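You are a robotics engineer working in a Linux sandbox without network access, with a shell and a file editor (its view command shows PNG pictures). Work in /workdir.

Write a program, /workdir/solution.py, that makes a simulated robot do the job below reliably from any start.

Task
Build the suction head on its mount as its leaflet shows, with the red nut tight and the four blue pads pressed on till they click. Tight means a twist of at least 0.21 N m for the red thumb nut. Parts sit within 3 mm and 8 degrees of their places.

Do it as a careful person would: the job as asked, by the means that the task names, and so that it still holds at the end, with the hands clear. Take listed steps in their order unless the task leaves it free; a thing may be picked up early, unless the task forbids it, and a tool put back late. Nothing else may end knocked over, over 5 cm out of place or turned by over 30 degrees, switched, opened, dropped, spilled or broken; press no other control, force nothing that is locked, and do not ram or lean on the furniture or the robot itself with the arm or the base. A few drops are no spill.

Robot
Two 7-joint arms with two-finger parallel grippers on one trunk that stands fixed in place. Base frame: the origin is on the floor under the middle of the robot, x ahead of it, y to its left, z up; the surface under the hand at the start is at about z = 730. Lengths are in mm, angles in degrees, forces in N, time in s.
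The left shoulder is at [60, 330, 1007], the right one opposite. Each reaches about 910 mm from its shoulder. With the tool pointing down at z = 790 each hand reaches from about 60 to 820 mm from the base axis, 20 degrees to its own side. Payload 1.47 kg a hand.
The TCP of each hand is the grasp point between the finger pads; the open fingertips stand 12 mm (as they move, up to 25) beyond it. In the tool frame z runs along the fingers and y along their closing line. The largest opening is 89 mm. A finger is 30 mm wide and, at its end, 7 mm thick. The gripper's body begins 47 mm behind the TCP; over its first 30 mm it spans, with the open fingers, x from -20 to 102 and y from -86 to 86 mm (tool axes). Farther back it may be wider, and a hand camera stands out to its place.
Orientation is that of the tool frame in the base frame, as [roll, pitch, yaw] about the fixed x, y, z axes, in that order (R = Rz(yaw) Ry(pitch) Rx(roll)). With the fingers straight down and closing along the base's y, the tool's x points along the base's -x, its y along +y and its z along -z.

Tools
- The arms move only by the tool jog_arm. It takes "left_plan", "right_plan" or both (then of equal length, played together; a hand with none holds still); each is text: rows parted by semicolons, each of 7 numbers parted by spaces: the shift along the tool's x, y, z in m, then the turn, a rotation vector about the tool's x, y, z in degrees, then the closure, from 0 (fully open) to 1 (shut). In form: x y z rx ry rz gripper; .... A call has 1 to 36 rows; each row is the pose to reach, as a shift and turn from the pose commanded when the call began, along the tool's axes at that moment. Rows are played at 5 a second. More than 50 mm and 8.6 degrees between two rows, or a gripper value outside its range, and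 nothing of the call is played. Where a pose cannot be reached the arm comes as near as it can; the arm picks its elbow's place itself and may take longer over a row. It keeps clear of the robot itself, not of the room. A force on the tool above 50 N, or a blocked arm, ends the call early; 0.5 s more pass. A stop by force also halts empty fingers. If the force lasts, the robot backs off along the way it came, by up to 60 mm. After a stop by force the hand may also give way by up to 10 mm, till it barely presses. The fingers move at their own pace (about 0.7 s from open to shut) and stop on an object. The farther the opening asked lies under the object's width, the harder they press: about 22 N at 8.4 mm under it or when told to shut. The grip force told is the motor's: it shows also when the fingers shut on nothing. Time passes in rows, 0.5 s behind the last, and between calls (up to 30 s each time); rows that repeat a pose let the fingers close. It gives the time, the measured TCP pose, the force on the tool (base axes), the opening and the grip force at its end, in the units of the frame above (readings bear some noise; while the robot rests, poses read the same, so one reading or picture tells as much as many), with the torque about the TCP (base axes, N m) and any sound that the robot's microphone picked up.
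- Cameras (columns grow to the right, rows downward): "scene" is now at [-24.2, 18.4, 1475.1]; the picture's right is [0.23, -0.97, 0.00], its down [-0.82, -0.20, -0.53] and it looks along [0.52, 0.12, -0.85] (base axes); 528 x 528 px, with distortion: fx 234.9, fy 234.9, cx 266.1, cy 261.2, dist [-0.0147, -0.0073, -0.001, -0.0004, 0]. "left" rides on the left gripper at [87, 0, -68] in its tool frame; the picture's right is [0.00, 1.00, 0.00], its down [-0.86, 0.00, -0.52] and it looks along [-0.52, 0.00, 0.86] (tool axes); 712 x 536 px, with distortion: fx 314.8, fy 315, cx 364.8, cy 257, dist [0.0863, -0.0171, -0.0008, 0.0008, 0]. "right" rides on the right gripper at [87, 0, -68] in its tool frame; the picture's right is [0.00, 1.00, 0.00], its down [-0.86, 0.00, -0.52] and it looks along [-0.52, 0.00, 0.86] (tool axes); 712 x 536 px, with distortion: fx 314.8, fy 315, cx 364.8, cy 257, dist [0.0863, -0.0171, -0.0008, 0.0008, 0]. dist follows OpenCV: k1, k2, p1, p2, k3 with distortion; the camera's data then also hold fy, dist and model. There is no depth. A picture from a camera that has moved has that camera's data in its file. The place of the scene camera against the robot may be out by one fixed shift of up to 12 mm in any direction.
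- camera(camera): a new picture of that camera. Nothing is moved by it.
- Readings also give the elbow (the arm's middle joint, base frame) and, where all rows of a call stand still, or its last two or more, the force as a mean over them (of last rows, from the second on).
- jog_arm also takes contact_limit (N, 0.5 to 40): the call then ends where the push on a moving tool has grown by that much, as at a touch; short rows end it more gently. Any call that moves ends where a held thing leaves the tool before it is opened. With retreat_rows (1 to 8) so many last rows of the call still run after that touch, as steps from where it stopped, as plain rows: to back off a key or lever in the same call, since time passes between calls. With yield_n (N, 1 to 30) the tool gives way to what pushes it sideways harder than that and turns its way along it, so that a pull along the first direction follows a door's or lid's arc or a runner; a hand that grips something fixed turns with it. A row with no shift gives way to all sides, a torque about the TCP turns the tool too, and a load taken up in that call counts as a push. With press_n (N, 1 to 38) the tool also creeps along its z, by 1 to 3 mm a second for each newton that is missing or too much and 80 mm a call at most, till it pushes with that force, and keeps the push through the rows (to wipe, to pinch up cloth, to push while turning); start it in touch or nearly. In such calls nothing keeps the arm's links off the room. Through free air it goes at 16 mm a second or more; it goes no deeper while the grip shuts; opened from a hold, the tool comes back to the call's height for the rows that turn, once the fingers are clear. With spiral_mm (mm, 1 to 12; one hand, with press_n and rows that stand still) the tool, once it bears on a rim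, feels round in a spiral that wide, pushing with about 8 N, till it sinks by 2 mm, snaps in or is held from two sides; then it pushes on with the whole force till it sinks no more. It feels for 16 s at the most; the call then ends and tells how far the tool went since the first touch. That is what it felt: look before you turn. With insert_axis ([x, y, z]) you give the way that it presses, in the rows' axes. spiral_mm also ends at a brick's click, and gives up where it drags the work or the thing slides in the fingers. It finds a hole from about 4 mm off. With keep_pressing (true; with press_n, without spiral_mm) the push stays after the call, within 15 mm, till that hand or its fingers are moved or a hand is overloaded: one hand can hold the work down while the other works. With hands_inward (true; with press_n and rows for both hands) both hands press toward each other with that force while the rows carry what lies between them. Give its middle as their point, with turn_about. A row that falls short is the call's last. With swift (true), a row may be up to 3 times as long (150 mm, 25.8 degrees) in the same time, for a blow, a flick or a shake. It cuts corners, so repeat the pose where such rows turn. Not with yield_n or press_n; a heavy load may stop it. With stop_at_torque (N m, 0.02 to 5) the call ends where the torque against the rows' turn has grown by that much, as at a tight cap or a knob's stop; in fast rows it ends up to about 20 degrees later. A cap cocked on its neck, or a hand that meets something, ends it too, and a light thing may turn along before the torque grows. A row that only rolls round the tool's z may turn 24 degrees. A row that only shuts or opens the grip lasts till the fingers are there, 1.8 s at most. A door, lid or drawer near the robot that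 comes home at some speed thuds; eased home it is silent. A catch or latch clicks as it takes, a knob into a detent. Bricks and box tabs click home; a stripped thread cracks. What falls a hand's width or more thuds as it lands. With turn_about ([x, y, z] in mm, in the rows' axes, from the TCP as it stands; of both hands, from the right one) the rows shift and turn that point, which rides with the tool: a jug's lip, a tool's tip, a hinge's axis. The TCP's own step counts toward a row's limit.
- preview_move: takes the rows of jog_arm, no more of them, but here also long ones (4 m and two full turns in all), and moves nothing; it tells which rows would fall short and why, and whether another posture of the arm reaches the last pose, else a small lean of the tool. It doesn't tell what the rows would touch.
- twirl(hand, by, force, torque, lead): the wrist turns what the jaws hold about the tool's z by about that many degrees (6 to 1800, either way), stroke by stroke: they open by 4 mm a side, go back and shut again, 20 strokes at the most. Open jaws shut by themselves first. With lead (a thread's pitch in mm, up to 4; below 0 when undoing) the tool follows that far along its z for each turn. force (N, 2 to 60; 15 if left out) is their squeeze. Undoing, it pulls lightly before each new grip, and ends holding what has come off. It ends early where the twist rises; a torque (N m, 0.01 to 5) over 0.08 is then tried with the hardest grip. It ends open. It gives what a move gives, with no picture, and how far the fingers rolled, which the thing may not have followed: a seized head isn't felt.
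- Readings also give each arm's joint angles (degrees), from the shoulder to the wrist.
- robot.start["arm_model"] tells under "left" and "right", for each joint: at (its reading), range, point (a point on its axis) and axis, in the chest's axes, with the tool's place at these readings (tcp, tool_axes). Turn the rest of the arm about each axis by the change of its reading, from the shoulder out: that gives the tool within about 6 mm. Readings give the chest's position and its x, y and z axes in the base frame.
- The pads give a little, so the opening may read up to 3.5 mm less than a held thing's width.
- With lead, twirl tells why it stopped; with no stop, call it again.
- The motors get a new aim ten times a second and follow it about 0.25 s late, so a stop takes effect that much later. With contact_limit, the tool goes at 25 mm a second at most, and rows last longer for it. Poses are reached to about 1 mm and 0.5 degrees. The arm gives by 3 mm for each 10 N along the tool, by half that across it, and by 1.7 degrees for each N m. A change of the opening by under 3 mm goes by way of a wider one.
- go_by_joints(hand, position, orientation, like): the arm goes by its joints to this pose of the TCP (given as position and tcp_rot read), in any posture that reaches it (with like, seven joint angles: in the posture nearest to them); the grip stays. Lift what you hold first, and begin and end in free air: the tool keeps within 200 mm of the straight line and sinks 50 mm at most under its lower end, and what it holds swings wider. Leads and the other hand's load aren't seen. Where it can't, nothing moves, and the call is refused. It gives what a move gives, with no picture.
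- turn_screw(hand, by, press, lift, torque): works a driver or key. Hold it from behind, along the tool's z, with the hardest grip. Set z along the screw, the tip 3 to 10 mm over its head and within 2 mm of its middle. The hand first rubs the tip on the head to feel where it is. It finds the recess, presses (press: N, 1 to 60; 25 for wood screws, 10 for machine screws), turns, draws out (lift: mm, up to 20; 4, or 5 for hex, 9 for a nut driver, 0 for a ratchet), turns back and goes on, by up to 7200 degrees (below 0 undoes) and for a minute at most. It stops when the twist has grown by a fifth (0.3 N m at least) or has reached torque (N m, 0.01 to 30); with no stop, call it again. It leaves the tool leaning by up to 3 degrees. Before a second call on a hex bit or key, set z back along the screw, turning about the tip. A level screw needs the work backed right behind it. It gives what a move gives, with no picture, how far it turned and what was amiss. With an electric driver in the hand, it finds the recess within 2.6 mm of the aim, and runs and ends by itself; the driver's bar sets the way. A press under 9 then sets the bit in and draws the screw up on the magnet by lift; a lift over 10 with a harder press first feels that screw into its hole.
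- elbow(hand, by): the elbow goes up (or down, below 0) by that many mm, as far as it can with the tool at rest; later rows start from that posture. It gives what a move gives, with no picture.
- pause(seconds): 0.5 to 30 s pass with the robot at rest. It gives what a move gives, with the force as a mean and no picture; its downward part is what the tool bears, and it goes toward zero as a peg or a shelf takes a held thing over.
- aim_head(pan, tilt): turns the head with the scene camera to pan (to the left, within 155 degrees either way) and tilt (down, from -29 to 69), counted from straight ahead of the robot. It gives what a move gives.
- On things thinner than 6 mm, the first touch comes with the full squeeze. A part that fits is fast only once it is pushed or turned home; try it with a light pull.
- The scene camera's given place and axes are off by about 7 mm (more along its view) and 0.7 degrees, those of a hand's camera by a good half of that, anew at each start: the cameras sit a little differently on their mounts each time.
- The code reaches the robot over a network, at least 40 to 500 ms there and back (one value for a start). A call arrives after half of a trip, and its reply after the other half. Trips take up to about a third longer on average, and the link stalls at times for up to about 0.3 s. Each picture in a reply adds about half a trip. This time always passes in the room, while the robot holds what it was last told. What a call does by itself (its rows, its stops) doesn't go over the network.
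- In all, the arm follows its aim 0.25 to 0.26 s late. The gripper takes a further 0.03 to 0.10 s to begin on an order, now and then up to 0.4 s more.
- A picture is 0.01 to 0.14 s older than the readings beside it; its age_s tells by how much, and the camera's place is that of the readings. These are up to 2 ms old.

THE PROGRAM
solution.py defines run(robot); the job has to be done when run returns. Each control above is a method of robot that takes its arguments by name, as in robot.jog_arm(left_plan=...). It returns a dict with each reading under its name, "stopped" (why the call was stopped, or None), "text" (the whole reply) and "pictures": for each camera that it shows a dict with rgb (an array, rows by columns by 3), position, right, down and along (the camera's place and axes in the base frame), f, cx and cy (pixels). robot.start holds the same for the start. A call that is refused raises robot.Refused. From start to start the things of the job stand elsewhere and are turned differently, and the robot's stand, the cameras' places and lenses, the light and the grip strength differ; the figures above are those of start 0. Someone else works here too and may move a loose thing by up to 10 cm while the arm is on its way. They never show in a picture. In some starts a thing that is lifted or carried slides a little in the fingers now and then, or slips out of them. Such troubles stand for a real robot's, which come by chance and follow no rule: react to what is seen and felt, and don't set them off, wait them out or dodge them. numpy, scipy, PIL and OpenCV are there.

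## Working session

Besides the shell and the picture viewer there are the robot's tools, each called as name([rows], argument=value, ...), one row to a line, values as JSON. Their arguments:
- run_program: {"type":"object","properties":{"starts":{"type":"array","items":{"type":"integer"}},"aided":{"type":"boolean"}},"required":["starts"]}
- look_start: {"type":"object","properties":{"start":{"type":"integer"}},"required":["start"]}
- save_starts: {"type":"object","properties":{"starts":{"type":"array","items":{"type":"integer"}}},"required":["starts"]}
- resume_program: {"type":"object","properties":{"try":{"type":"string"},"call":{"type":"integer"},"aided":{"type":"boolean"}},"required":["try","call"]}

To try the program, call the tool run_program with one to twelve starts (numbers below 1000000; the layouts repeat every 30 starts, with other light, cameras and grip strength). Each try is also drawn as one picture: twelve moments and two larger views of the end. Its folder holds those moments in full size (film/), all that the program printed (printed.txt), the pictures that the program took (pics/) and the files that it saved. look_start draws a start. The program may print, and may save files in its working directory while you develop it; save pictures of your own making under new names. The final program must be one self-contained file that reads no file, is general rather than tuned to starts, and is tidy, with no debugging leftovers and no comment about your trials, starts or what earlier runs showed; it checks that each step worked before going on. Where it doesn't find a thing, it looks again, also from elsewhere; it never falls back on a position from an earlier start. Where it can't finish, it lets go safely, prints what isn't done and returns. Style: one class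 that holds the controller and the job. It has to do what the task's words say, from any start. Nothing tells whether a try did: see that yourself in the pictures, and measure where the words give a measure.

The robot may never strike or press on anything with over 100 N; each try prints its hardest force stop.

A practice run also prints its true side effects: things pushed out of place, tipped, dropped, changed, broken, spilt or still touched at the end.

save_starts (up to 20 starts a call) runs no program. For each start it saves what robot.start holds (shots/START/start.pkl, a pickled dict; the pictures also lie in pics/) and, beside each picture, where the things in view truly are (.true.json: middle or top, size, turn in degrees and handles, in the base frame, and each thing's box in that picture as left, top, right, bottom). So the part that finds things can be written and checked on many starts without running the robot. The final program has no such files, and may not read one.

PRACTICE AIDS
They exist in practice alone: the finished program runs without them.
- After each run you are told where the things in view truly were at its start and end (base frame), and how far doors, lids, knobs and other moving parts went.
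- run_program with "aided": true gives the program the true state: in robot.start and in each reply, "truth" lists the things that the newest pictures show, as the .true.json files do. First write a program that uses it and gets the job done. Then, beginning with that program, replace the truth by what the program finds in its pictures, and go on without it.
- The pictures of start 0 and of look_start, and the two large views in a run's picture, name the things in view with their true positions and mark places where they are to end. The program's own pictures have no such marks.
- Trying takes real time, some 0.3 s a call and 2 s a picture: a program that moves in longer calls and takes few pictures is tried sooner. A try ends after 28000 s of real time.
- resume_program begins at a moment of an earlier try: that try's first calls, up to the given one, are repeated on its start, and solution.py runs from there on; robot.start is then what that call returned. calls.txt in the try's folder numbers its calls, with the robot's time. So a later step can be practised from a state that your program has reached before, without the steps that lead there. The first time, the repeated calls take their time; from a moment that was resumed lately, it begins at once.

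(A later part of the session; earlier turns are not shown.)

run_program(starts=[240,258,264,267,271,276,282,289], aided=true)

```text
start 240: the program ran to its end; ended at 1036 s after 451 calls; force stops 0; side effects: td ring1 tipped; td ring1 was pushed out of place; picture: runs/026_start240/film.png
truly, at the start (base frame, mm): black coupling middle [557.0, 247.0, 773.0], turned -83.0 degrees; orange seal middle [322.0, 311.0, 748.0], turned -93.0 degrees; orange seal middle [316.0, 221.0, 748.0], turned -93.0 degrees; white filter middle [430.0, 331.0, 745.0], turned 166.0 degrees; green filter sleeve middle [587.0, 113.0, 745.0], turned -97.0 degrees; silver cross middle [531.0, -53.0, 741.0], turned 167.0 degrees; red thumb nut middle [413.0, 182.0, 737.0], turned 38.0 degrees; blue suction pad middle [564.0, 345.0, 743.0], turned 147.0 degrees; blue suction pad middle [419.0, 63.0, 743.0], turned -109.0 degrees; blue suction pad middle [403.0, 241.0, 743.0], turned -126.0 degrees; blue suction pad middle [276.0, 42.0, 743.0], turned 165.0 degrees; pad board middle [360.0, -7.0, 737.0], turned -90.0 degrees; seal board middle [319.0, 266.0, 741.0], turned -93.0 degrees; yellow limit sensor middle [350.0, -250.0, 743.0], turned -84.0 degrees; white scale bar middle [430.0, -292.0, 737.0], turned -88.0 degrees; black holder ring middle [488.0, 497.0, 740.0], turned 90.0 degrees
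truly, at the end (base frame, mm): black coupling middle [495.0, 128.0, 785.0], turned -89.0 degrees; orange seal middle [495.0, 129.0, 764.0], turned -137.0 degrees; green filter sleeve middle [495.0, 128.0, 782.0], turned -66.0 degrees; silver cross middle [495.0, 128.0, 813.0], turned -179.0 degrees; red thumb nut middle [495.0, 128.0, 821.0], turned -40.0 degrees; blue suction pad middle [441.0, 127.0, 827.0], turned 104.0 degrees; blue suction pad middle [494.0, 182.0, 827.0], turned -130.0 degrees; blue suction pad middle [549.0, 129.0, 827.0], turned 33.0 degrees; blue suction pad middle [496.0, 74.0, 827.0], turned 165.0 degrees; dock sign middle [335.0, 540.0, 757.0], turned -90.0 degrees; black thumb nut middle [410.0, 502.0, 737.0], turned 90.0 degrees; black holder ring middle [488.0, 497.0, 740.0], turned 90.0 degrees; black thumb nut middle [410.0, 577.0, 737.0], turned 90.0 degrees; sign foot middle [335.0, 540.0, 739.0], turned -90.0 degrees; slide rail middle [373.0, -576.0, 737.0], turned -89.0 degrees; black grip middle [345.0, -397.0, 743.0], turned 90.0 degrees
## t340 step5 Setback: TEST dropped cross at [  21. -102.  162.]
## t435 step6 Setback: TEST dropped nut at [-32.  21. 160.]
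## t473 step6 Setback: the fingers met something on the way to the nut
## t767 step7 Setback: TEST dropped pad at [-35.  44. 160.]
## t1036 step11 The suction head is built.

start 258: the program ran to its end; ended at 1227 s after 542 calls; force stops 0; side effects: none; picture: runs/026_start258/film.png
truly, at the start (base frame, mm): black coupling middle [583.0, 91.0, 773.0], turned -111.0 degrees; orange seal middle [326.0, 123.0, 748.0], turned -90.0 degrees; orange seal middle [325.0, 33.0, 748.0], turned -90.0 degrees; white filter middle [339.0, 224.0, 745.0], turned -180.0 degrees; green filter sleeve middle [426.0, 72.0, 745.0], turned 81.0 degrees; silver cross middle [485.0, -335.0, 741.0], turned -177.0 degrees; red thumb nut middle [429.0, 4.0, 737.0], turned -104.0 degrees; blue suction pad middle [435.0, -160.0, 743.0], turned -61.0 degrees; blue suction pad middle [582.0, -206.0, 743.0], turned 120.0 degrees; blue suction pad middle [288.0, -134.0, 743.0], turned -54.0 degrees; blue suction pad middle [327.0, -63.0, 743.0], turned 145.0 degrees; pad board middle [360.0, -207.0, 737.0], turned -90.0 degrees; black thumb nut middle [410.0, 302.0, 737.0], turned 90.0 degrees; black holder ring middle [488.0, 297.0, 740.0], turned 90.0 degrees; dock sign middle [335.0, 340.0, 757.0], turned -90.0 degrees; seal board middle [325.0, 78.0, 741.0], turned -90.0 degrees
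truly, at the end (base frame, mm): black coupling middle [495.0, -72.0, 785.0], turned -1.0 degrees; orange seal middle [495.0, -71.0, 799.0], turned -47.0 degrees; orange seal middle [495.0, -71.0, 764.0], turned -140.0 degrees; green filter sleeve middle [495.0, -73.0, 782.0], turned 66.0 degrees; silver cross middle [495.0, -72.0, 813.0], turned -92.0 degrees; red thumb nut middle [495.0, -72.0, 821.0], turned 167.0 degrees; blue suction pad middle [493.0, -126.0, 827.0], turned 177.0 degrees; blue suction pad middle [549.0, -74.0, 827.0], turned 136.0 degrees; blue suction pad middle [441.0, -70.0, 827.0], turned -48.0 degrees; blue suction pad middle [496.0, -18.0, 827.0], turned 143.0 degrees; blue limit sensor middle [350.0, -524.0, 743.0], turned -96.0 degrees; white scale bar middle [430.0, -492.0, 737.0], turned -88.0 degrees; yellow limit sensor middle [350.0, -450.0, 743.0], turned -84.0 degrees; dock beam middle [360.0, 602.0, 747.0], turned -90.0 degrees; black grip middle [345.0, -597.0, 743.0], turned 90.0 degrees; black thumb nut middle [410.0, 377.0, 737.0], turned 90.0 degrees
## t116 step0 Setback: TEST dropped coupling at [ 81. 149. 159.]
## t225 step1 Setback: TEST dropped seal at [-154.   94.  158.]
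## t399 step4 Setback: TEST dropped seal at [-107.  120.  161.]
## t550 step6 Setback: TEST dropped nut at [-23.  47. 157.]
## t885 step7 Setback: TEST dropped pad at [ -8. -16. 159.]
## t965 step8 Setback: TEST dropped pad at [-71. -23. 161.]
## t1227 step11 The suction head is built.

start 264: the program ran to its end; ended at 1213 s after 509 calls; force stops 0; side effects: none; picture: runs/026_start264/film.png
truly, at the start (base frame, mm): black coupling middle [604.0, 141.0, 773.0], turned 102.0 degrees; orange seal middle [303.0, 270.0, 748.0], turned -78.0 degrees; orange seal middle [322.0, 182.0, 748.0], turned -78.0 degrees; white filter middle [518.0, 277.0, 745.0], turned -104.0 degrees; green filter sleeve middle [601.0, 42.0, 745.0], turned 136.0 degrees; silver cross middle [497.0, -152.0, 741.0], turned 73.0 degrees; red thumb nut middle [494.0, 347.0, 737.0], turned -81.0 degrees; blue suction pad middle [285.0, -85.0, 743.0], turned -65.0 degrees; blue suction pad middle [433.0, 150.0, 743.0], turned 20.0 degrees; blue suction pad middle [491.0, 155.0, 743.0], turned -71.0 degrees; blue suction pad middle [397.0, 55.0, 743.0], turned 167.0 degrees; black holder ring middle [488.0, 447.0, 740.0], turned 90.0 degrees; black thumb nut middle [410.0, 452.0, 737.0], turned 90.0 degrees; black holder ring middle [488.0, 527.0, 740.0], turned 90.0 degrees; dock sign middle [335.0, 490.0, 757.0], turned -90.0 degrees; black thumb nut middle [410.0, 527.0, 737.0], turned 90.0 degrees
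truly, at the end (base frame, mm): black coupling middle [495.0, 78.0, 785.0], turned 90.0 degrees; orange seal middle [495.0, 78.0, 764.0], turned -17.0 degrees; green filter sleeve middle [495.0, 79.0, 782.0], turned -134.0 degrees; silver cross middle [495.0, 78.0, 813.0], turned 93.0 degrees; red thumb nut middle [495.0, 78.0, 821.0], turned 54.0 degrees; blue suction pad middle [498.0, 24.0, 827.0], turned -62.0 degrees; blue suction pad middle [492.0, 132.0, 827.0], turned 23.0 degrees; blue suction pad middle [549.0, 80.0, 827.0], turned -15.0 degrees; blue suction pad middle [441.0, 75.0, 827.0], turned -164.0 degrees; dock sign middle [335.0, 490.0, 757.0], turned -90.0 degrees; black thumb nut middle [410.0, 527.0, 737.0], turned 90.0 degrees; black thumb nut middle [410.0, 452.0, 737.0], turned 90.0 degrees; black grip middle [345.0, -447.0, 743.0], turned 90.0 degrees; black holder ring middle [488.0, 527.0, 740.0], turned 90.0 degrees; sign foot middle [335.0, 490.0, 739.0], turned -90.0 degrees; black holder ring middle [488.0, 447.0, 740.0], turned 90.0 degrees
## t226 step2 Setback: TEST dropped filter at [ 22. 189. 160.]
## t395 step3 Setback: TEST dropped sleeve at [ 89. -31. 160.]
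## t656 step6 Setback: TEST dropped nut at [  0. 116. 160.]
## t997 step7 Setback: TEST dropped pad at [  6. 159. 160.]
## t1213 step11 The suction head is built.

start 267: the program ran to its end; ended at 1822 s after 859 calls; force stops 0; side effects: sh pad0 on the floor; picture: runs/026_start267/film.png
truly, at the start (base frame, mm): black coupling middle [658.0, 129.0, 773.0], turned -4.0 degrees; orange seal middle [461.0, 215.0, 748.0], turned -91.0 degrees; orange seal middle [459.0, 125.0, 748.0], turned -91.0 degrees; white filter middle [575.0, 158.0, 745.0], turned 166.0 degrees; green filter sleeve middle [672.0, 45.0, 745.0], turned -173.0 degrees; silver cross middle [651.0, -212.0, 741.0], turned 88.0 degrees; red thumb nut middle [607.0, 248.0, 737.0], turned 127.0 degrees; blue suction pad middle [377.0, -66.0, 743.0], turned 151.0 degrees; blue suction pad middle [533.0, -82.0, 743.0], turned -137.0 degrees; blue suction pad middle [510.0, -258.0, 743.0], turned 167.0 degrees; blue suction pad middle [536.0, -180.0, 743.0], turned -151.0 degrees; seal board middle [460.0, 170.0, 741.0], turned -91.0 degrees; pad board middle [460.0, -107.0, 737.0], turned -90.0 degrees; dock sign middle [435.0, 440.0, 757.0], turned -90.0 degrees; black thumb nut middle [510.0, 402.0, 737.0], turned 90.0 degrees; sign foot middle [435.0, 440.0, 739.0], turned -90.0 degrees
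truly, at the end (base frame, mm): black coupling middle [595.0, 28.0, 785.0], turned -92.0 degrees; orange seal middle [595.0, 28.0, 764.0], turned -132.0 degrees; green filter sleeve middle [595.0, 28.0, 782.0], turned 151.0 degrees; silver cross middle [595.0, 29.0, 813.0], turned 88.0 degrees; red thumb nut middle [595.0, 28.0, 821.0], turned 141.0 degrees; blue suction pad middle [593.0, -25.0, 827.0], turned -177.0 degrees; blue suction pad middle [541.0, 31.0, 827.0], turned -180.0 degrees; blue suction pad middle [597.0, 82.0, 827.0], turned -123.0 degrees; dock sign middle [435.0, 440.0, 757.0], turned -90.0 degrees; black grip middle [445.0, -497.0, 743.0], turned 90.0 degrees; blue limit sensor middle [450.0, -424.0, 743.0], turned -96.0 degrees; sign foot middle [435.0, 440.0, 739.0], turned -90.0 degrees; black thumb nut middle [510.0, 477.0, 737.0], turned 90.0 degrees; black thumb nut middle [510.0, 402.0, 737.0], turned 90.0 degrees; yellow limit sensor middle [450.0, -350.0, 743.0], turned -84.0 degrees; white scale bar middle [530.0, -392.0, 737.0], turned -88.0 degrees
## t119 step0 Setback: TEST dropped coupling at [ 58.  92. 160.]
## t228 step1 Setback: TEST dropped seal at [-124.   89.  160.]
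## t402 step3 Setback: TEST dropped sleeve at [ 72.  17. 160.]
## t567 step5 Setback: TEST dropped cross at [  52. -223.  159.]
## t607 step5 Setback: the fingers met something on the way to the cross
## t700 step6 Setback: TEST dropped nut at [  6. 143. 160.]
## t1006 step7 Setback: TEST dropped pad at [-75. -73. 160.]
## t1083 step8 Setback: TEST dropped pad at [-163.  -71.  161.]
## t1464 step10 Setback: no pad was found
## t1534 step10 Setback: no pad was found
## t1604 step10 Setback: no pad was found
## t1673 step10 Setback: no pad was found
## t1743 step10 Setback: no pad was found
## t1811 step10 Setback: no pad was found
## t1822 step10 Not done: pad

start 271: the program ran to its end; ended at 1354 s after 610 calls; force stops 0; side effects: none; picture: runs/026_start271/film.png
truly, at the start (base frame, mm): black coupling middle [539.0, 142.0, 773.0], turned -173.0 degrees; orange seal middle [293.0, 229.0, 748.0], turned -80.0 degrees; orange seal middle [308.0, 140.0, 748.0], turned -80.0 degrees; white filter middle [401.0, 55.0, 745.0], turned -90.0 degrees; green filter sleeve middle [447.0, 141.0, 745.0], turned 150.0 degrees; silver cross middle [571.0, -222.0, 741.0], turned -101.0 degrees; red thumb nut middle [295.0, -25.0, 737.0], turned 67.0 degrees; blue suction pad middle [285.0, -224.0, 743.0], turned -158.0 degrees; blue suction pad middle [602.0, 176.0, 743.0], turned -86.0 degrees; blue suction pad middle [276.0, -158.0, 743.0], turned -124.0 degrees; blue suction pad middle [533.0, -71.0, 743.0], turned 84.0 degrees; black thumb nut middle [410.0, 402.0, 737.0], turned 90.0 degrees; black holder ring middle [488.0, 397.0, 740.0], turned 90.0 degrees; pad board middle [360.0, -107.0, 737.0], turned -90.0 degrees; dock sign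 middle [335.0, 440.0, 757.0], turned -90.0 degrees; sign foot middle [335.0, 440.0, 739.0], turned -90.0 degrees
truly, at the end (base frame, mm): black coupling middle [495.0, 28.0, 785.0], turned -178.0 degrees; orange seal middle [496.0, 27.0, 764.0], turned -121.0 degrees; green filter sleeve middle [495.0, 29.0, 782.0], turned 164.0 degrees; silver cross middle [495.0, 28.0, 803.0], turned -88.0 degrees; red thumb nut middle [495.0, 28.0, 821.0], turned -73.0 degrees; blue suction pad middle [442.0, 27.0, 827.0], turned -111.0 degrees; blue suction pad middle [493.0, 82.0, 827.0], turned -83.0 degrees; blue suction pad middle [549.0, 30.0, 827.0], turned 173.0 degrees; blue suction pad middle [497.0, -26.0, 827.0], turned -107.0 degrees; dock sign middle [335.0, 440.0, 757.0], turned -90.0 degrees; black grip middle [345.0, -497.0, 743.0], turned 90.0 degrees; black thumb nut middle [410.0, 477.0, 737.0], turned 90.0 degrees; blue limit sensor middle [350.0, -424.0, 743.0], turned -96.0 degrees; black holder ring middle [488.0, 477.0, 740.0], turned 90.0 degrees; black thumb nut middle [410.0, 402.0, 737.0], turned 90.0 degrees; sign foot middle [335.0, 440.0, 739.0], turned -90.0 degrees
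## t154 step1 Setback: TEST dropped seal at [-133.   78.  160.]
## t270 step3 Setback: TEST dropped sleeve at [-33.  78. 161.]
## t427 step5 Setback: TEST dropped cross at [  9. -28. 158.]
## t497 step5 Setback: the fingers did not close on the cross
## t610 step6 Setback: TEST dropped nut at [-50. -15. 161.]
## t924 step7 Setback: TEST dropped pad at [   5. -118.  159.]
## t1009 step8 Setback: TEST dropped pad at [-110.  -97.  160.]
## t1066 step8 Setback: the pad slipped out of the fingers
## t1354 step11 The suction head is built.

start 276: the program ran to its end; ended at 1934 s after 1031 calls; force stops 0; side effects: ls blue tipped; sh pad3 on the floor; ls blue was pushed out of place; picture: runs/026_start276/film.png
truly, at the start (base frame, mm): black coupling middle [359.0, 13.0, 773.0], turned -151.0 degrees; orange seal middle [456.0, 201.0, 748.0], turned -91.0 degrees; orange seal middle [454.0, 111.0, 748.0], turned -91.0 degrees; white filter middle [676.0, 65.0, 745.0], turned 8.0 degrees; green filter sleeve middle [584.0, 160.0, 745.0], turned -52.0 degrees; silver cross middle [650.0, -260.0, 741.0], turned -2.0 degrees; red thumb nut middle [702.0, -22.0, 737.0], turned -162.0 degrees; blue suction pad middle [536.0, -234.0, 743.0], turned -88.0 degrees; blue suction pad middle [389.0, 123.0, 743.0], turned 5.0 degrees; blue suction pad middle [394.0, -245.0, 743.0], turned -63.0 degrees; blue suction pad middle [521.0, -30.0, 743.0], turned 21.0 degrees; dock sign middle [435.0, 390.0, 757.0], turned -90.0 degrees; black thumb nut middle [510.0, 352.0, 737.0], turned 90.0 degrees; sign foot middle [435.0, 390.0, 739.0], turned -90.0 degrees; seal board middle [455.0, 156.0, 741.0], turned -91.0 degrees; black holder ring middle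 [588.0, 347.0, 740.0], turned 90.0 degrees
truly, at the end (base frame, mm): black coupling middle [595.0, -22.0, 785.0], turned -91.0 degrees; green filter sleeve middle [595.0, -21.0, 782.0], turned -68.0 degrees; silver cross middle [594.0, -21.0, 813.0], turned 89.0 degrees; red thumb nut middle [595.0, -22.0, 821.0], turned -5.0 degrees; blue suction pad middle [593.0, -75.0, 827.0], turned 89.0 degrees; blue suction pad middle [596.0, 33.0, 827.0], turned -96.0 degrees; blue suction pad middle [540.0, -20.0, 827.0], turned -49.0 degrees; blue suction pad middle [387.0, 61.0, 14.0], turned 150.0 degrees; black grip middle [445.0, -547.0, 743.0], turned 90.0 degrees; dock sign middle [435.0, 390.0, 757.0], turned -90.0 degrees; yellow limit sensor middle [450.0, -400.0, 743.0], turned -84.0 degrees; sign foot middle [435.0, 390.0, 739.0], turned -90.0 degrees; black thumb nut middle [510.0, 427.0, 737.0], turned 90.0 degrees; white scale bar middle [530.0, -442.0, 737.0], turned -88.0 degrees; dock beam middle [460.0, 652.0, 747.0], turned -90.0 degrees; beam rest middle [460.0, 652.0, 736.0], turned -90.0 degrees
## t112 step0 Setback: TEST dropped coupling at [-25.   3. 160.]
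## t233 step1 Setback: TEST dropped seal at [-102.   96.  160.]
## t412 step4 Setback: TEST dropped seal at [-109.  174.  161.]
## t520 step5 Setback: TEST dropped cross at [  42. -179.  159.]
## t602 step6 Setback: TEST dropped nut at [ -5. -56. 161.]
## t985 step7 Setback: TEST dropped pad at [ -36. -129.  161.]
## t1231 step8 Setback: TEST dropped pad at [ -50. -144.  161.]
## t1532 step10 Setback: no pad was found
## t1598 step10 Setback: no pad was found
## t1665 step10 Setback: no pad was found
## t1729 step10 Setback: no pad was found
## t1793 step10 Setback: no pad was found
## t1857 step10 Setback: no pad was found
## t1922 step10 Setback: no pad was found
## t1934 step10 Not done: pad

start 282: the program ran to its end; ended at 1453 s after 633 calls; force stops 0; side effects: none; picture: runs/026_start282/film.png
truly, at the start (base frame, mm): black coupling middle [554.0, 140.0, 773.0], turned 92.0 degrees; orange seal middle [383.0, 204.0, 748.0], turned -87.0 degrees; orange seal middle [387.0, 114.0, 748.0], turned -87.0 degrees; white filter middle [468.0, 168.0, 745.0], turned 58.0 degrees; green filter sleeve middle [364.0, 25.0, 745.0], turned -80.0 degrees; silver cross middle [574.0, -297.0, 741.0], turned 83.0 degrees; red thumb nut middle [543.0, 9.0, 737.0], turned 44.0 degrees; blue suction pad middle [302.0, -281.0, 743.0], turned 93.0 degrees; blue suction pad middle [510.0, -158.0, 743.0], turned -111.0 degrees; blue suction pad middle [587.0, -139.0, 743.0], turned -25.0 degrees; blue suction pad middle [441.0, -175.0, 743.0], turned -94.0 degrees; black holder ring middle [488.0, 347.0, 740.0], turned 90.0 degrees; seal board middle [385.0, 159.0, 741.0], turned -87.0 degrees; black holder ring middle [570.0, 347.0, 740.0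], turned 90.0 degrees; black thumb nut middle [410.0, 352.0, 737.0], turned 90.0 degrees; black holder ring middle [488.0, 427.0, 740.0], turned 90.0 degrees
truly, at the end (base frame, mm): black coupling middle [495.0, -22.0, 785.0], turned 90.0 degrees; orange seal middle [495.0, -22.0, 799.0], turned 42.0 degrees; orange seal middle [495.0, -22.0, 764.0], turned -43.0 degrees; green filter sleeve middle [495.0, -23.0, 782.0], turned -67.0 degrees; silver cross middle [495.0, -21.0, 813.0], turned 89.0 degrees; red thumb nut middle [495.0, -22.0, 821.0], turned -40.0 degrees; blue suction pad middle [441.0, -21.0, 827.0], turned 166.0 degrees; blue suction pad middle [549.0, -22.0, 827.0], turned 124.0 degrees; blue suction pad middle [496.0, 33.0, 827.0], turned -26.0 degrees; blue suction pad middle [495.0, -75.0, 827.0], turned -86.0 degrees; blue limit sensor middle [350.0, -474.0, 743.0], turned -96.0 degrees; black grip middle [345.0, -547.0, 743.0], turned 90.0 degrees; white scale bar middle [430.0, -442.0, 737.0], turned -88.0 degrees; dock sign middle [335.0, 390.0, 757.0], turned -90.0 degrees; yellow limit sensor middle [350.0, -400.0, 743.0], turned -84.0 degrees; black holder ring middle [488.0, 427.0, 740.0], turned 90.0 degrees
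## t221 step2 Setback: TEST dropped filter at [ -6.  64. 160.]
## t346 step4 Setback: TEST dropped seal at [-11.  23. 159.]
## t409 step4 Setback: the seal slipped out of the fingers
## t466 step5 Setback: TEST dropped cross at [  67. -231.  159.]
## t597 step6 Setback: TEST dropped nut at [-19. -37. 161.]
## t685 step6 Setback: the nut cannot be put on as it is held
## t755 step6 Setback: the nut cannot be put on as it is held
## t1065 step7 Setback: TEST dropped pad at [  11. -101.  162.]
## t1144 step8 Setback: TEST dropped pad at [-14. -93. 161.]
## t1452 step11 The suction head is built.

start 289: the program ran to its end; ended at 1299 s after 525 calls; force stops 0; side effects: none; picture: runs/026_start289/film.png
truly, at the start (base frame, mm): black coupling middle [533.0, 36.0, 773.0], turned -66.0 degrees; orange seal middle [386.0, 149.0, 748.0], turned -82.0 degrees; orange seal middle [399.0, 60.0, 748.0], turned -82.0 degrees; white filter middle [656.0, 114.0, 745.0], turned -69.0 degrees; green filter sleeve middle [511.0, 142.0, 745.0], turned 175.0 degrees; silver cross middle [561.0, -257.0, 741.0], turned 51.0 degrees; red thumb nut middle [292.0, 122.0, 737.0], turned -55.0 degrees; blue suction pad middle [630.0, -61.0, 743.0], turned 28.0 degrees; blue suction pad middle [363.0, -88.0, 743.0], turned -97.0 degrees; blue suction pad middle [485.0, -68.0, 743.0], turned -107.0 degrees; blue suction pad middle [346.0, -196.0, 743.0], turned 45.0 degrees; seal board middle [392.0, 104.0, 741.0], turned -82.0 degrees; black thumb nut middle [460.0, 302.0, 737.0], turned 90.0 degrees; dock sign middle [385.0, 340.0, 757.0], turned -90.0 degrees; pad board middle [418.0, -266.0, 737.0], turned -90.0 degrees; black holder ring middle [538.0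, 297.0, 740.0], turned 90.0 degrees
truly, at the end (base frame, mm): black coupling middle [545.0, -72.0, 785.0], turned 1.0 degrees; orange seal middle [546.0, -72.0, 799.0], turned -96.0 degrees; orange seal middle [545.0, -71.0, 764.0], turned 11.0 degrees; green filter sleeve middle [544.0, -71.0, 782.0], turned 149.0 degrees; silver cross middle [545.0, -71.0, 813.0], turned 91.0 degrees; red thumb nut middle [545.0, -72.0, 821.0], turned 164.0 degrees; blue suction pad middle [546.0, -125.0, 827.0], turned 107.0 degrees; blue suction pad middle [491.0, -72.0, 827.0], turned -110.0 degrees; blue suction pad middle [544.0, -17.0, 827.0], turned 156.0 degrees; blue suction pad middle [599.0, -71.0, 827.0], turned 135.0 degrees; blue limit sensor middle [400.0, -524.0, 743.0], turned -96.0 degrees; yellow limit sensor middle [400.0, -450.0, 743.0], turned -84.0 degrees; dock beam middle [410.0, 602.0, 747.0], turned -90.0 degrees; white scale bar middle [480.0, -492.0, 737.0], turned -88.0 degrees; black grip middle [395.0, -597.0, 743.0], turned 90.0 degrees; beam rest middle [410.0, 602.0, 736.0], turned -90.0 degrees
## t122 step0 Setback: TEST dropped coupling at [ -5.  51. 160.]
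## t236 step1 Setback: TEST dropped seal at [-92.  82. 160.]
## t377 step3 Setback: TEST dropped sleeve at [-29. 177. 160.]
## t624 step6 Setback: TEST dropped nut at [-52.  37. 160.]
## t866 step7 Setback: TEST dropped pad at [-27.  73. 160.]
## t986 step8 Setback: TEST dropped pad at [ 11.  57. 159.]
## t1298 step11 The suction head is built.
```

```bash
cd /workdir; g(){ grep -v '^[0-9]' runs/$1/log.txt | grep -v '^   seen\|^CALIB\|^SURVEY\|^INSERT' | cut -c1-190; }; g 026_start240 | grep -v '^    .*lean 0.0 s\(0.9\|1.0\)' | awk '/dropped cross/{f=1} f' | head -50; grep -n "ring" runs/026_start240/printed.txt | head -3; echo ====; g 026_start276 | grep -v '^    .*lean 0.0 s\(0.9\|1.0\)' | awk '/dropped pad/{f=1} f' | head -60
```

```text
## t340 step5 Setback: TEST dropped cross at [  21. -102.  162.]
STEP 5 cross t 349.4
CONFIRM True cross [522.06  24.25 730.01] yaw 76.7 lean 0.0 s1.00 -> cross [521.7   23.91 730.02] yaw 76.8 lean 0.0 s1.00 [([522.0, 24.0, 741.0], 167.0, 0)] 6
HOLD cross [-1.31 -0.   23.24] -> [-0.05 -0.01 22.88] tilt 0.1 score 0.89 mid [494.8  129.64 871.44] [([495.0, 130.0, 877.0], -180.0, 0)]
INSPECT 0.3 cross [494.98 127.55 801.98] yaw 90.2 lean 0.0 s0.98 want [494.88 128.31 801.7 ] [([495.0, 128.0, 813.0], -180.0, 0)]
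STEP 6 nut t 402.5
CONFIRM True nut [413.32 182.47 730.  ] yaw 0.0 lean 0.0 s1.00 -> nut [413.28 182.15 729.99] yaw 0.0 lean 0.0 s1.00 [([413.0, 182.0, 737.0], 38.0, 0)] 5
## t435 step6 Setback: TEST dropped nut at [-32.  21. 160.]
    nut [572.61 461.84 744.81] yaw 27.9 lean 90.1 s0.88 [([562.0, 467.0, 746.0], 60.0, 90)]
STEP 6 nut t 444.2
CONFIRM True nut [572.61 461.84 744.81] yaw 27.9 lean 90.1 s0.88 -> nut [571.   460.86 746.77] yaw 93.6 lean 86.2 s0.88 [([562.0, 467.0, 746.0], 60.0, 90)] 5
## t473 step6 Setback: the fingers met something on the way to the nut
    nut [557.02 470.24 745.81] yaw -175.4 lean 91.0 s0.88 [([563.0, 466.0, 745.0], 58.0, 90)]
STEP 6 nut t 491.4
CONFIRM True nut [557.02 470.24 745.81] yaw -175.4 lean 91.0 s0.88 -> nut [556.41 470.32 744.52] yaw -121.0 lean 89.9 s0.88 [([563.0, 466.0, 745.0], 58.0, 90)] 5
HOLD nut [-6.04 -0.   20.14] -> [-7.5   0.03 19.39] tilt 74.9 score 0.92 mid [571.   459.95 875.29] [([572.0, 459.0, 875.0], 57.0, 90)]
SETDOWN nut [484.55 312.27 730.  ] yaw -49.7 lean 0.0 s-1.00
CONFIRM True nut [484.55 312.27 730.  ] yaw -49.7 lean 0.0 s-1.00 -> nut [480.2  318.52 730.  ] yaw -49.7 lean 0.0 s-1.00 [([480.0, 318.0, 737.0], 38.0, 0)] 5
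HOLD nut [ 0.15 -0.   29.17] -> [-0.77  0.01 28.7 ] tilt -0.3 score 0.94 mid [494.62 128.75 866.91] [([496.0, 128.0, 868.0], 13.0, 1)]
INSPECT 0.2 nut [494.55 128.09 813.81] yaw 90.1 lean 0.0 s0.96 want [494.88 128.31 813.6 ] [([495.0, 128.0, 821.0], -40.0, 0)]
STEP 7 pad t 745.1
CONFIRM True pad [403.32 241.29 730.  ] yaw -0.0 lean 0.0 s0.99 -> pad [403.37 241.06 730.  ] yaw -0.0 lean 0.0 s0.99 [([403.0, 241.0, 743.0], -126.0, 0)] 4
## t767 step7 Setback: TEST dropped pad at [-35.  44. 160.]
    pad [377.11 137.24 739.34] yaw 168.2 lean 72.3 s0.86 [([365.0, 140.0, 743.0], -95.0, 71)]
STEP 7 pad t 776.5
CONFIRM True pad [305.07 163.7  730.  ] yaw -0.0 lean 0.0 s0.99 -> pad [305.25 163.52 730.  ] yaw 0.0 lean 0.0 s0.99 [([305.0, 164.0, 743.0], -130.0, 0)] 4
HOLD pad [ 0.55 -0.   36.  ] -> [ 1.27  0.4  35.98] tilt -0.1 score 0.90 mid [494.73 128.39 895.52] [([495.0, 129.0, 896.0], -131.0, 1)]
INSPECT 0.8 pad [493.65 181.58 814.62] yaw 90.9 lean 0.0 s1.00 want [493.43 181.59 813.6 ] [([494.0, 182.0, 827.0], -130.0, 0)]
STEP 8 pad t 830.9
CONFIRM True pad [564.68 345.5  730.  ] yaw 0.0 lean 0.0 s0.95 -> pad [564.22 345.49 730.  ] yaw 0.0 lean 0.0 s0.95 [([564.0, 345.0, 743.0], 147.0, 0)] 3
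HOLD pad [ 0.58 -0.   36.57] -> [ 0.    0.22 36.68] tilt -0.2 score 0.86 mid [495.56 126.59 897.28] [([496.0, 126.0, 898.0], 105.0, 1)]
INSPECT -0.1 pad [440.43 126.96 813.54] yaw 91.1 lean 0.1 s0.94 want [440.56 126.59 813.6 ] [([441.0, 127.0, 827.0], 104.0, 0)]
STEP 9 pad t 871.1
CONFIRM True pad [275.47  41.99 730.  ] yaw -0.0 lean 0.0 s1.00 -> pad [275.55  41.81 730.  ] yaw -0.0 lean 0.0 s1.00 [([276.0, 42.0, 743.0], 165.0, 0)] 2
HOLD pad [ 0.01 -0.   35.66] -> [-0.57  0.25 35.81] tilt -0.7 score 0.86 mid [492.23 130.19 897.15] [([492.0, 130.0, 898.0], 151.0, 0)]
INSPECT 0.9 pad [496.11  73.67 814.45] yaw 91.1 lean 0.1 s0.99 want [495.86  73.57 813.6 ] [([496.0, 74.0, 827.0], 165.0, 0)]
STEP 10 pad t 905.0
CONFIRM True pad [377.11 137.24 739.34] yaw 168.2 lean 72.3 s0.86 -> pad [377.16 137.25 738.55] yaw 168.0 lean 71.0 s0.86 [([365.0, 140.0, 743.0], -95.0, 71)] 1
HOLD pad [-21.24  -0.    22.31] -> [-21.24  -0.    22.31] tilt 55.8 score 0.24 mid [357.44 136.92 876.24] [([359.0, 136.0, 876.0], -97.0, 75)]
SETDOWN pad [274.51 119.33 730.  ] yaw 89.4 lean 0.0 s-1.00
CONFIRM False pad [274.51 119.33 730.  ] yaw 89.4 lean 0.0 s-1.00 -> pad [282.56 111.16 739.91] yaw 152.9 lean 71.6 s-1.00 [([271.0, 116.0, 743.0], -155.0, 71)] 1
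CONFIRM True pad [282.56 111.16 739.91] yaw 152.9 lean 71.6 s-1.00 -> pad [282.61 110.25 737.97] yaw 153.4 lean 71.8 s-1.00 [([271.0, 116.0, 743.0], -155.0, 71)] 1
HOLD pad [-20.2   -0.    19.29] -> [-21.1   -0.06  19.12] tilt 71.8 score 0.97 mid [272.53 114.89 874.44] [([272.0, 115.0, 874.0], -156.0, 72)]
SETDOWN pad [274.77 117.95 730.  ] yaw 59.5 lean 0.0 s-1.00
CONFIRM True pad [274.77 117.95 730.  ] yaw 59.5 lean 0.0 s-1.00 -> pad [273.04 116.87 730.  ] yaw 59.5 lean 0.0 s-1.00 [([273.0, 117.0, 743.0], 75.0, 0)] 1
HOLD pad [ 1.08 -0.   35.1 ] -> [ 0.94 -0.61 34.92] tilt 0.2 score 0.65 mid [496.72 130.08 897.68] [([497.0, 130.0, 898.0], 33.0, 2)]
INSPECT 0.3 pad [549.04 128.91 813.9 ] yaw 91.4 lean 0.1 s0.95 want [548.74 128.91 813.6 ] [([549.0, 129.0, 827.0], 33.0, 0)]
## t1036 step11 The suction head is built.
====
## t985 step7 Setback: TEST dropped pad at [ -36. -129.  161.]
    pad [ 492.63 -183.15  757.  ] yaw 0.0 lean 180.0 s0.92 [([493.0, -184.0, 743.0], -55.0, 180)]
INSPECT None pad [594.75  32.1  821.6 ] yaw 90.1 lean 0.0 s0.00 want [594.75  32.1  813.6 ] [([390.0, 119.0, 743.0], -50.0, 0)]
STEP 7 pad t 1017.8
    pad [ 492.32 -183.88  757.  ] yaw -0.0 lean 180.0 s0.91 [([493.0, -184.0, 743.0], -55.0, 180)]
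    pad [ 492.88 -183.14  757.  ] yaw 0.0 lean 180.0 s0.94 [([493.0, -184.0, 743.0], -55.0, 180)]
CONFIRM True pad [390.25 118.96 730.  ] yaw 0.0 lean 0.0 s1.00 -> pad [390.51 119.06 730.  ] yaw 0.0 lean 0.0 s1.00 [([390.0, 119.0, 743.0], -50.0, 0)] 3
HOLD pad [-0.1 -0.  35.6] -> [-0.73 -0.12 36.09] tilt -0.3 score 0.97 mid [593.11 -21.16 898.3 ] [([593.0, -22.0, 899.0], -96.0, 1)]
INSPECT 0.1 pad [594.91  32.33 813.72] yaw 90.3 lean 0.1 s0.98 want [594.22  32.58 813.6 ] [([595.0, 33.0, 827.0], -95.0, 0)]
STEP 8 pad t 1102.5
    pad [ 492.9  -183.38  757.  ] yaw 0.0 lean 180.0 s0.93 [([493.0, -184.0, 743.0], -55.0, 180)]
    pad [ 440.48 -490.72  738.73] yaw 26.6 lean 72.8 s0.63 [([394.0, -245.0, 743.0], -63.0, 0)]
CONFIRM False pad [ 495.99 -188.27  730.  ] yaw -0.0 lean 0.0 s0.97 -> pad [ 492.41 -183.83  757.  ] yaw -0.0 lean 180.0 s0.97 [([493.0, -184.0, 743.0], -55.0, 180)] 3
CONFIRM True pad [ 492.41 -183.83  757.  ] yaw -0.0 lean 180.0 s0.97 -> pad [ 492.74 -183.92  757.  ] yaw -0.0 lean 180.0 s0.97 [([493.0, -184.0, 743.0], -55.0, 180)] 3
HOLD pad [-1.25 -0.    4.97] -> [-0.44  0.06  4.42] tilt 149.9 score 0.86 mid [ 518.34 -185.97  872.38] [([518.0, -186.0, 872.0], -56.0, 179)]
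SETDOWN pad [ 543.02 -194.9   752.9 ] yaw -62.5 lean 89.8 s-1.00
CONFIRM False pad [ 543.02 -194.9   752.9 ] yaw -62.5 lean 89.8 s-1.00 -> pad [ 548.14 -194.13  737.93] yaw 107.3 lean 70.2 s-1.00 [([545.0, -182.0, 743.0], 7.0, 71)] 3
CONFIRM True pad [ 548.14 -194.13  737.93] yaw 107.3 lean 70.2 s-1.00 -> pad [ 547.83 -194.25  737.98] yaw 106.4 lean 70.1 s-1.00 [([545.0, -182.0, 743.0], 7.0, 71)] 3
HOLD pad [-19.66  -0.    20.63] -> [-20.23   0.16  19.88] tilt 71.7 score 0.76 mid [ 544.04 -181.78  875.26] [([544.0, -182.0, 875.0], 10.0, 71)]
SETDOWN pad [ 539.8 -182.   730. ] yaw 91.0 lean 0.0 s-1.00
CONFIRM True pad [ 539.8 -182.   730. ] yaw 91.0 lean 0.0 s-1.00 -> pad [ 538.89 -184.38  730.  ] yaw -0.0 lean 0.0 s-1.00 [([539.0, -184.0, 743.0], -18.0, 0)] 3
## t1231 step8 Setback: TEST dropped pad at [ -50. -144.  161.]
    pad [ 379.62 -144.93  757.  ] yaw -0.0 lean 180.0 s0.94 [([380.0, -145.0, 743.0], -154.0, 180)]
INSPECT None pad [540.5 -21.7 821.6] yaw 90.3 lean 0.1 s0.00 want [540.5 -21.7 813.6] [([595.0, 33.0, 827.0], -95.0, 0)]
STEP 8 pad t 1261.7
    pad [ 379.51 -145.01  757.  ] yaw 0.0 lean 180.0 s0.94 [([380.0, -145.0, 743.0], -154.0, 180)]
    pad [ 379.49 -145.08  757.  ] yaw -0.0 lean 180.0 s0.94 [([380.0, -145.0, 743.0], -154.0, 180)]
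    pad [ 440.88 -490.5   739.58] yaw 30.0 lean 74.6 s0.67 [([394.0, -245.0, 743.0], -63.0, 0)]
CONFIRM True pad [ 393.78 -245.32  730.  ] yaw -0.0 lean 0.0 s0.99 -> pad [ 394.12 -245.19  730.  ] yaw -0.0 lean 0.0 s0.99 [([394.0, -245.0, 743.0], -63.0, 0)] 3
HOLD pad [-0.4  -0.   35.58] -> [-0.91  0.25 36.04] tilt -0.6 score 0.85 mid [595.87 -21.75 897.34] [([596.0, -21.0, 897.0], -48.0, 0)]
INSPECT -0.2 pad [540.05 -20.67 813.38] yaw 89.5 lean 0.1 s0.97 want [540.36 -21.05 813.6 ] [([540.0, -20.0, 827.0], -49.0, 0)]
STEP 9 pad t 1331.5
CONFIRM True pad [ 379.49 -145.08  757.  ] yaw -0.0 lean 180.0 s0.94 -> pad [ 379.74 -145.07  757.  ] yaw -0.0 lean 180.0 s0.94 [([380.0, -145.0, 743.0], -154.0, 180)] 2
HOLD pad [ 0.2  -0.    4.61] -> [-0.92  0.06  5.75] tilt 148.7 score 0.79 mid [ 401.83 -132.35  871.26] [([402.0, -132.0, 872.0], -155.0, 180)]
SETDOWN pad [ 360.85 -118.87  751.92] yaw -2.0 lean 88.6 s-1.00
CONFIRM True pad [ 360.85 -118.87  751.92] yaw -2.0 lean 88.6 s-1.00 -> pad [ 354.45 -119.91  737.92] yaw 93.5 lean 73.6 s-1.00 [([354.0, -107.0, 742.0], 50.0, 74)] 2
HOLD pad [-20.18  -0.    18.93] -> [-20.33   0.21  18.4 ] tilt 73.6 score 0.82 mid [ 354.05 -108.44  875.2 ] [([354.0, -108.0, 876.0], 48.0, 75)]
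SETDOWN pad [360.84 -92.31 730.  ] yaw 89.6 lean 0.0 s-1.00
CONFIRM True pad [360.84 -92.31 730.  ] yaw 89.6 lean 0.0 s-1.00 -> pad [360.6  -96.38 730.  ] yaw -0.0 lean 0.0 s-1.00 [([361.0, -96.0, 743.0], 74.0, 0)] 2
HOLD pad [ 0.46 -0.   36.48] -> [-0.76  0.54 36.71] tilt -0.5 score 0.98 mid [595.22 -23.81 897.16] [([595.0, -23.0, 897.0], 89.0, 1)]
INSPECT -0.0 pad [593.48 -75.42 813.57] yaw 89.2 lean 0.1 s0.90 want [593.43 -75.44 813.6 ] [([593.0, -75.0, 827.0], 89.0, 0)]
STEP 10 pad t 1428.8
CONFIRM False pad [ 440.88 -490.5   739.58] yaw 30.0 lean 74.6 s0.67 -> pad [ 440.88 -490.5   739.58] yaw 30.0 lean 74.6 s0.67 [([593.0, -75.0, 827.0], 89.0, 0)] 0
    pad [ 440.91 -490.88  739.77] yaw 30.1 lean 74.8 s0.65 [([593.0, -75.0, 827.0], 89.0, 0)]
HOLD pad [-20.43  -0.    18.18] -> [-20.43  -0.    18.18] tilt 74.6 score 0.31 mid [ 447.33 -482.06  876.48] [([593.0, -75.0, 827.0], 89.0, 0)]
SETDOWN pad [ 554.94 -243.41  730.  ] yaw 36.8 lean 0.0 s-1.00
CONFIRM False pad [ 554.94 -243.41  730.  ] yaw 36.8 lean 0.0 s-1.00 -> pad [ 554.94 -243.41  730.  ] yaw 36.8 lean 0.0 s-1.00 [([593.0, -75.0, 827.0], 89.0, 0)] 0
## t1532 step10 Setback: no pad was found
INSPECT None pad [648.21 -22.24 821.6 ] yaw 89.2 lean 0.1 s0.00 want [648.21 -22.24 813.6 ] [([596.0, 33.0, 827.0], -96.0, 0)]
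STEP 10 pad t 1565.5
## t1598 step10 Setback: no pad was found
INSPECT None pad [648.21 -22.24 821.6 ] yaw 89.2 lean 0.1 s0.00 want [648.21 -22.24 813.6 ] [([596.0, 33.0, 827.0], -96.0, 0)]
STEP 10 pad t 1632.2
## t1665 step10 Setback: no pad was found
INSPECT None pad [648.21 -22.24 821.6 ] yaw 89.2 lean 0.1 s0.00 want [648.21 -22.24 813.6 ] [([596.0, 33.0, 827.0], -96.0, 0)]
STEP 10 pad t 1696.7
## t1729 step10 Setback: no pad was found
INSPECT None pad [648.21 -22.24 821.6 ] yaw 89.2 lean 0.1 s0.00 want [648.21 -22.24 813.6 ] [([596.0, 33.0, 827.0], -96.0, 0)]
STEP 10 pad t 1761.1
## t1793 step10 Setback: no pad was found
```

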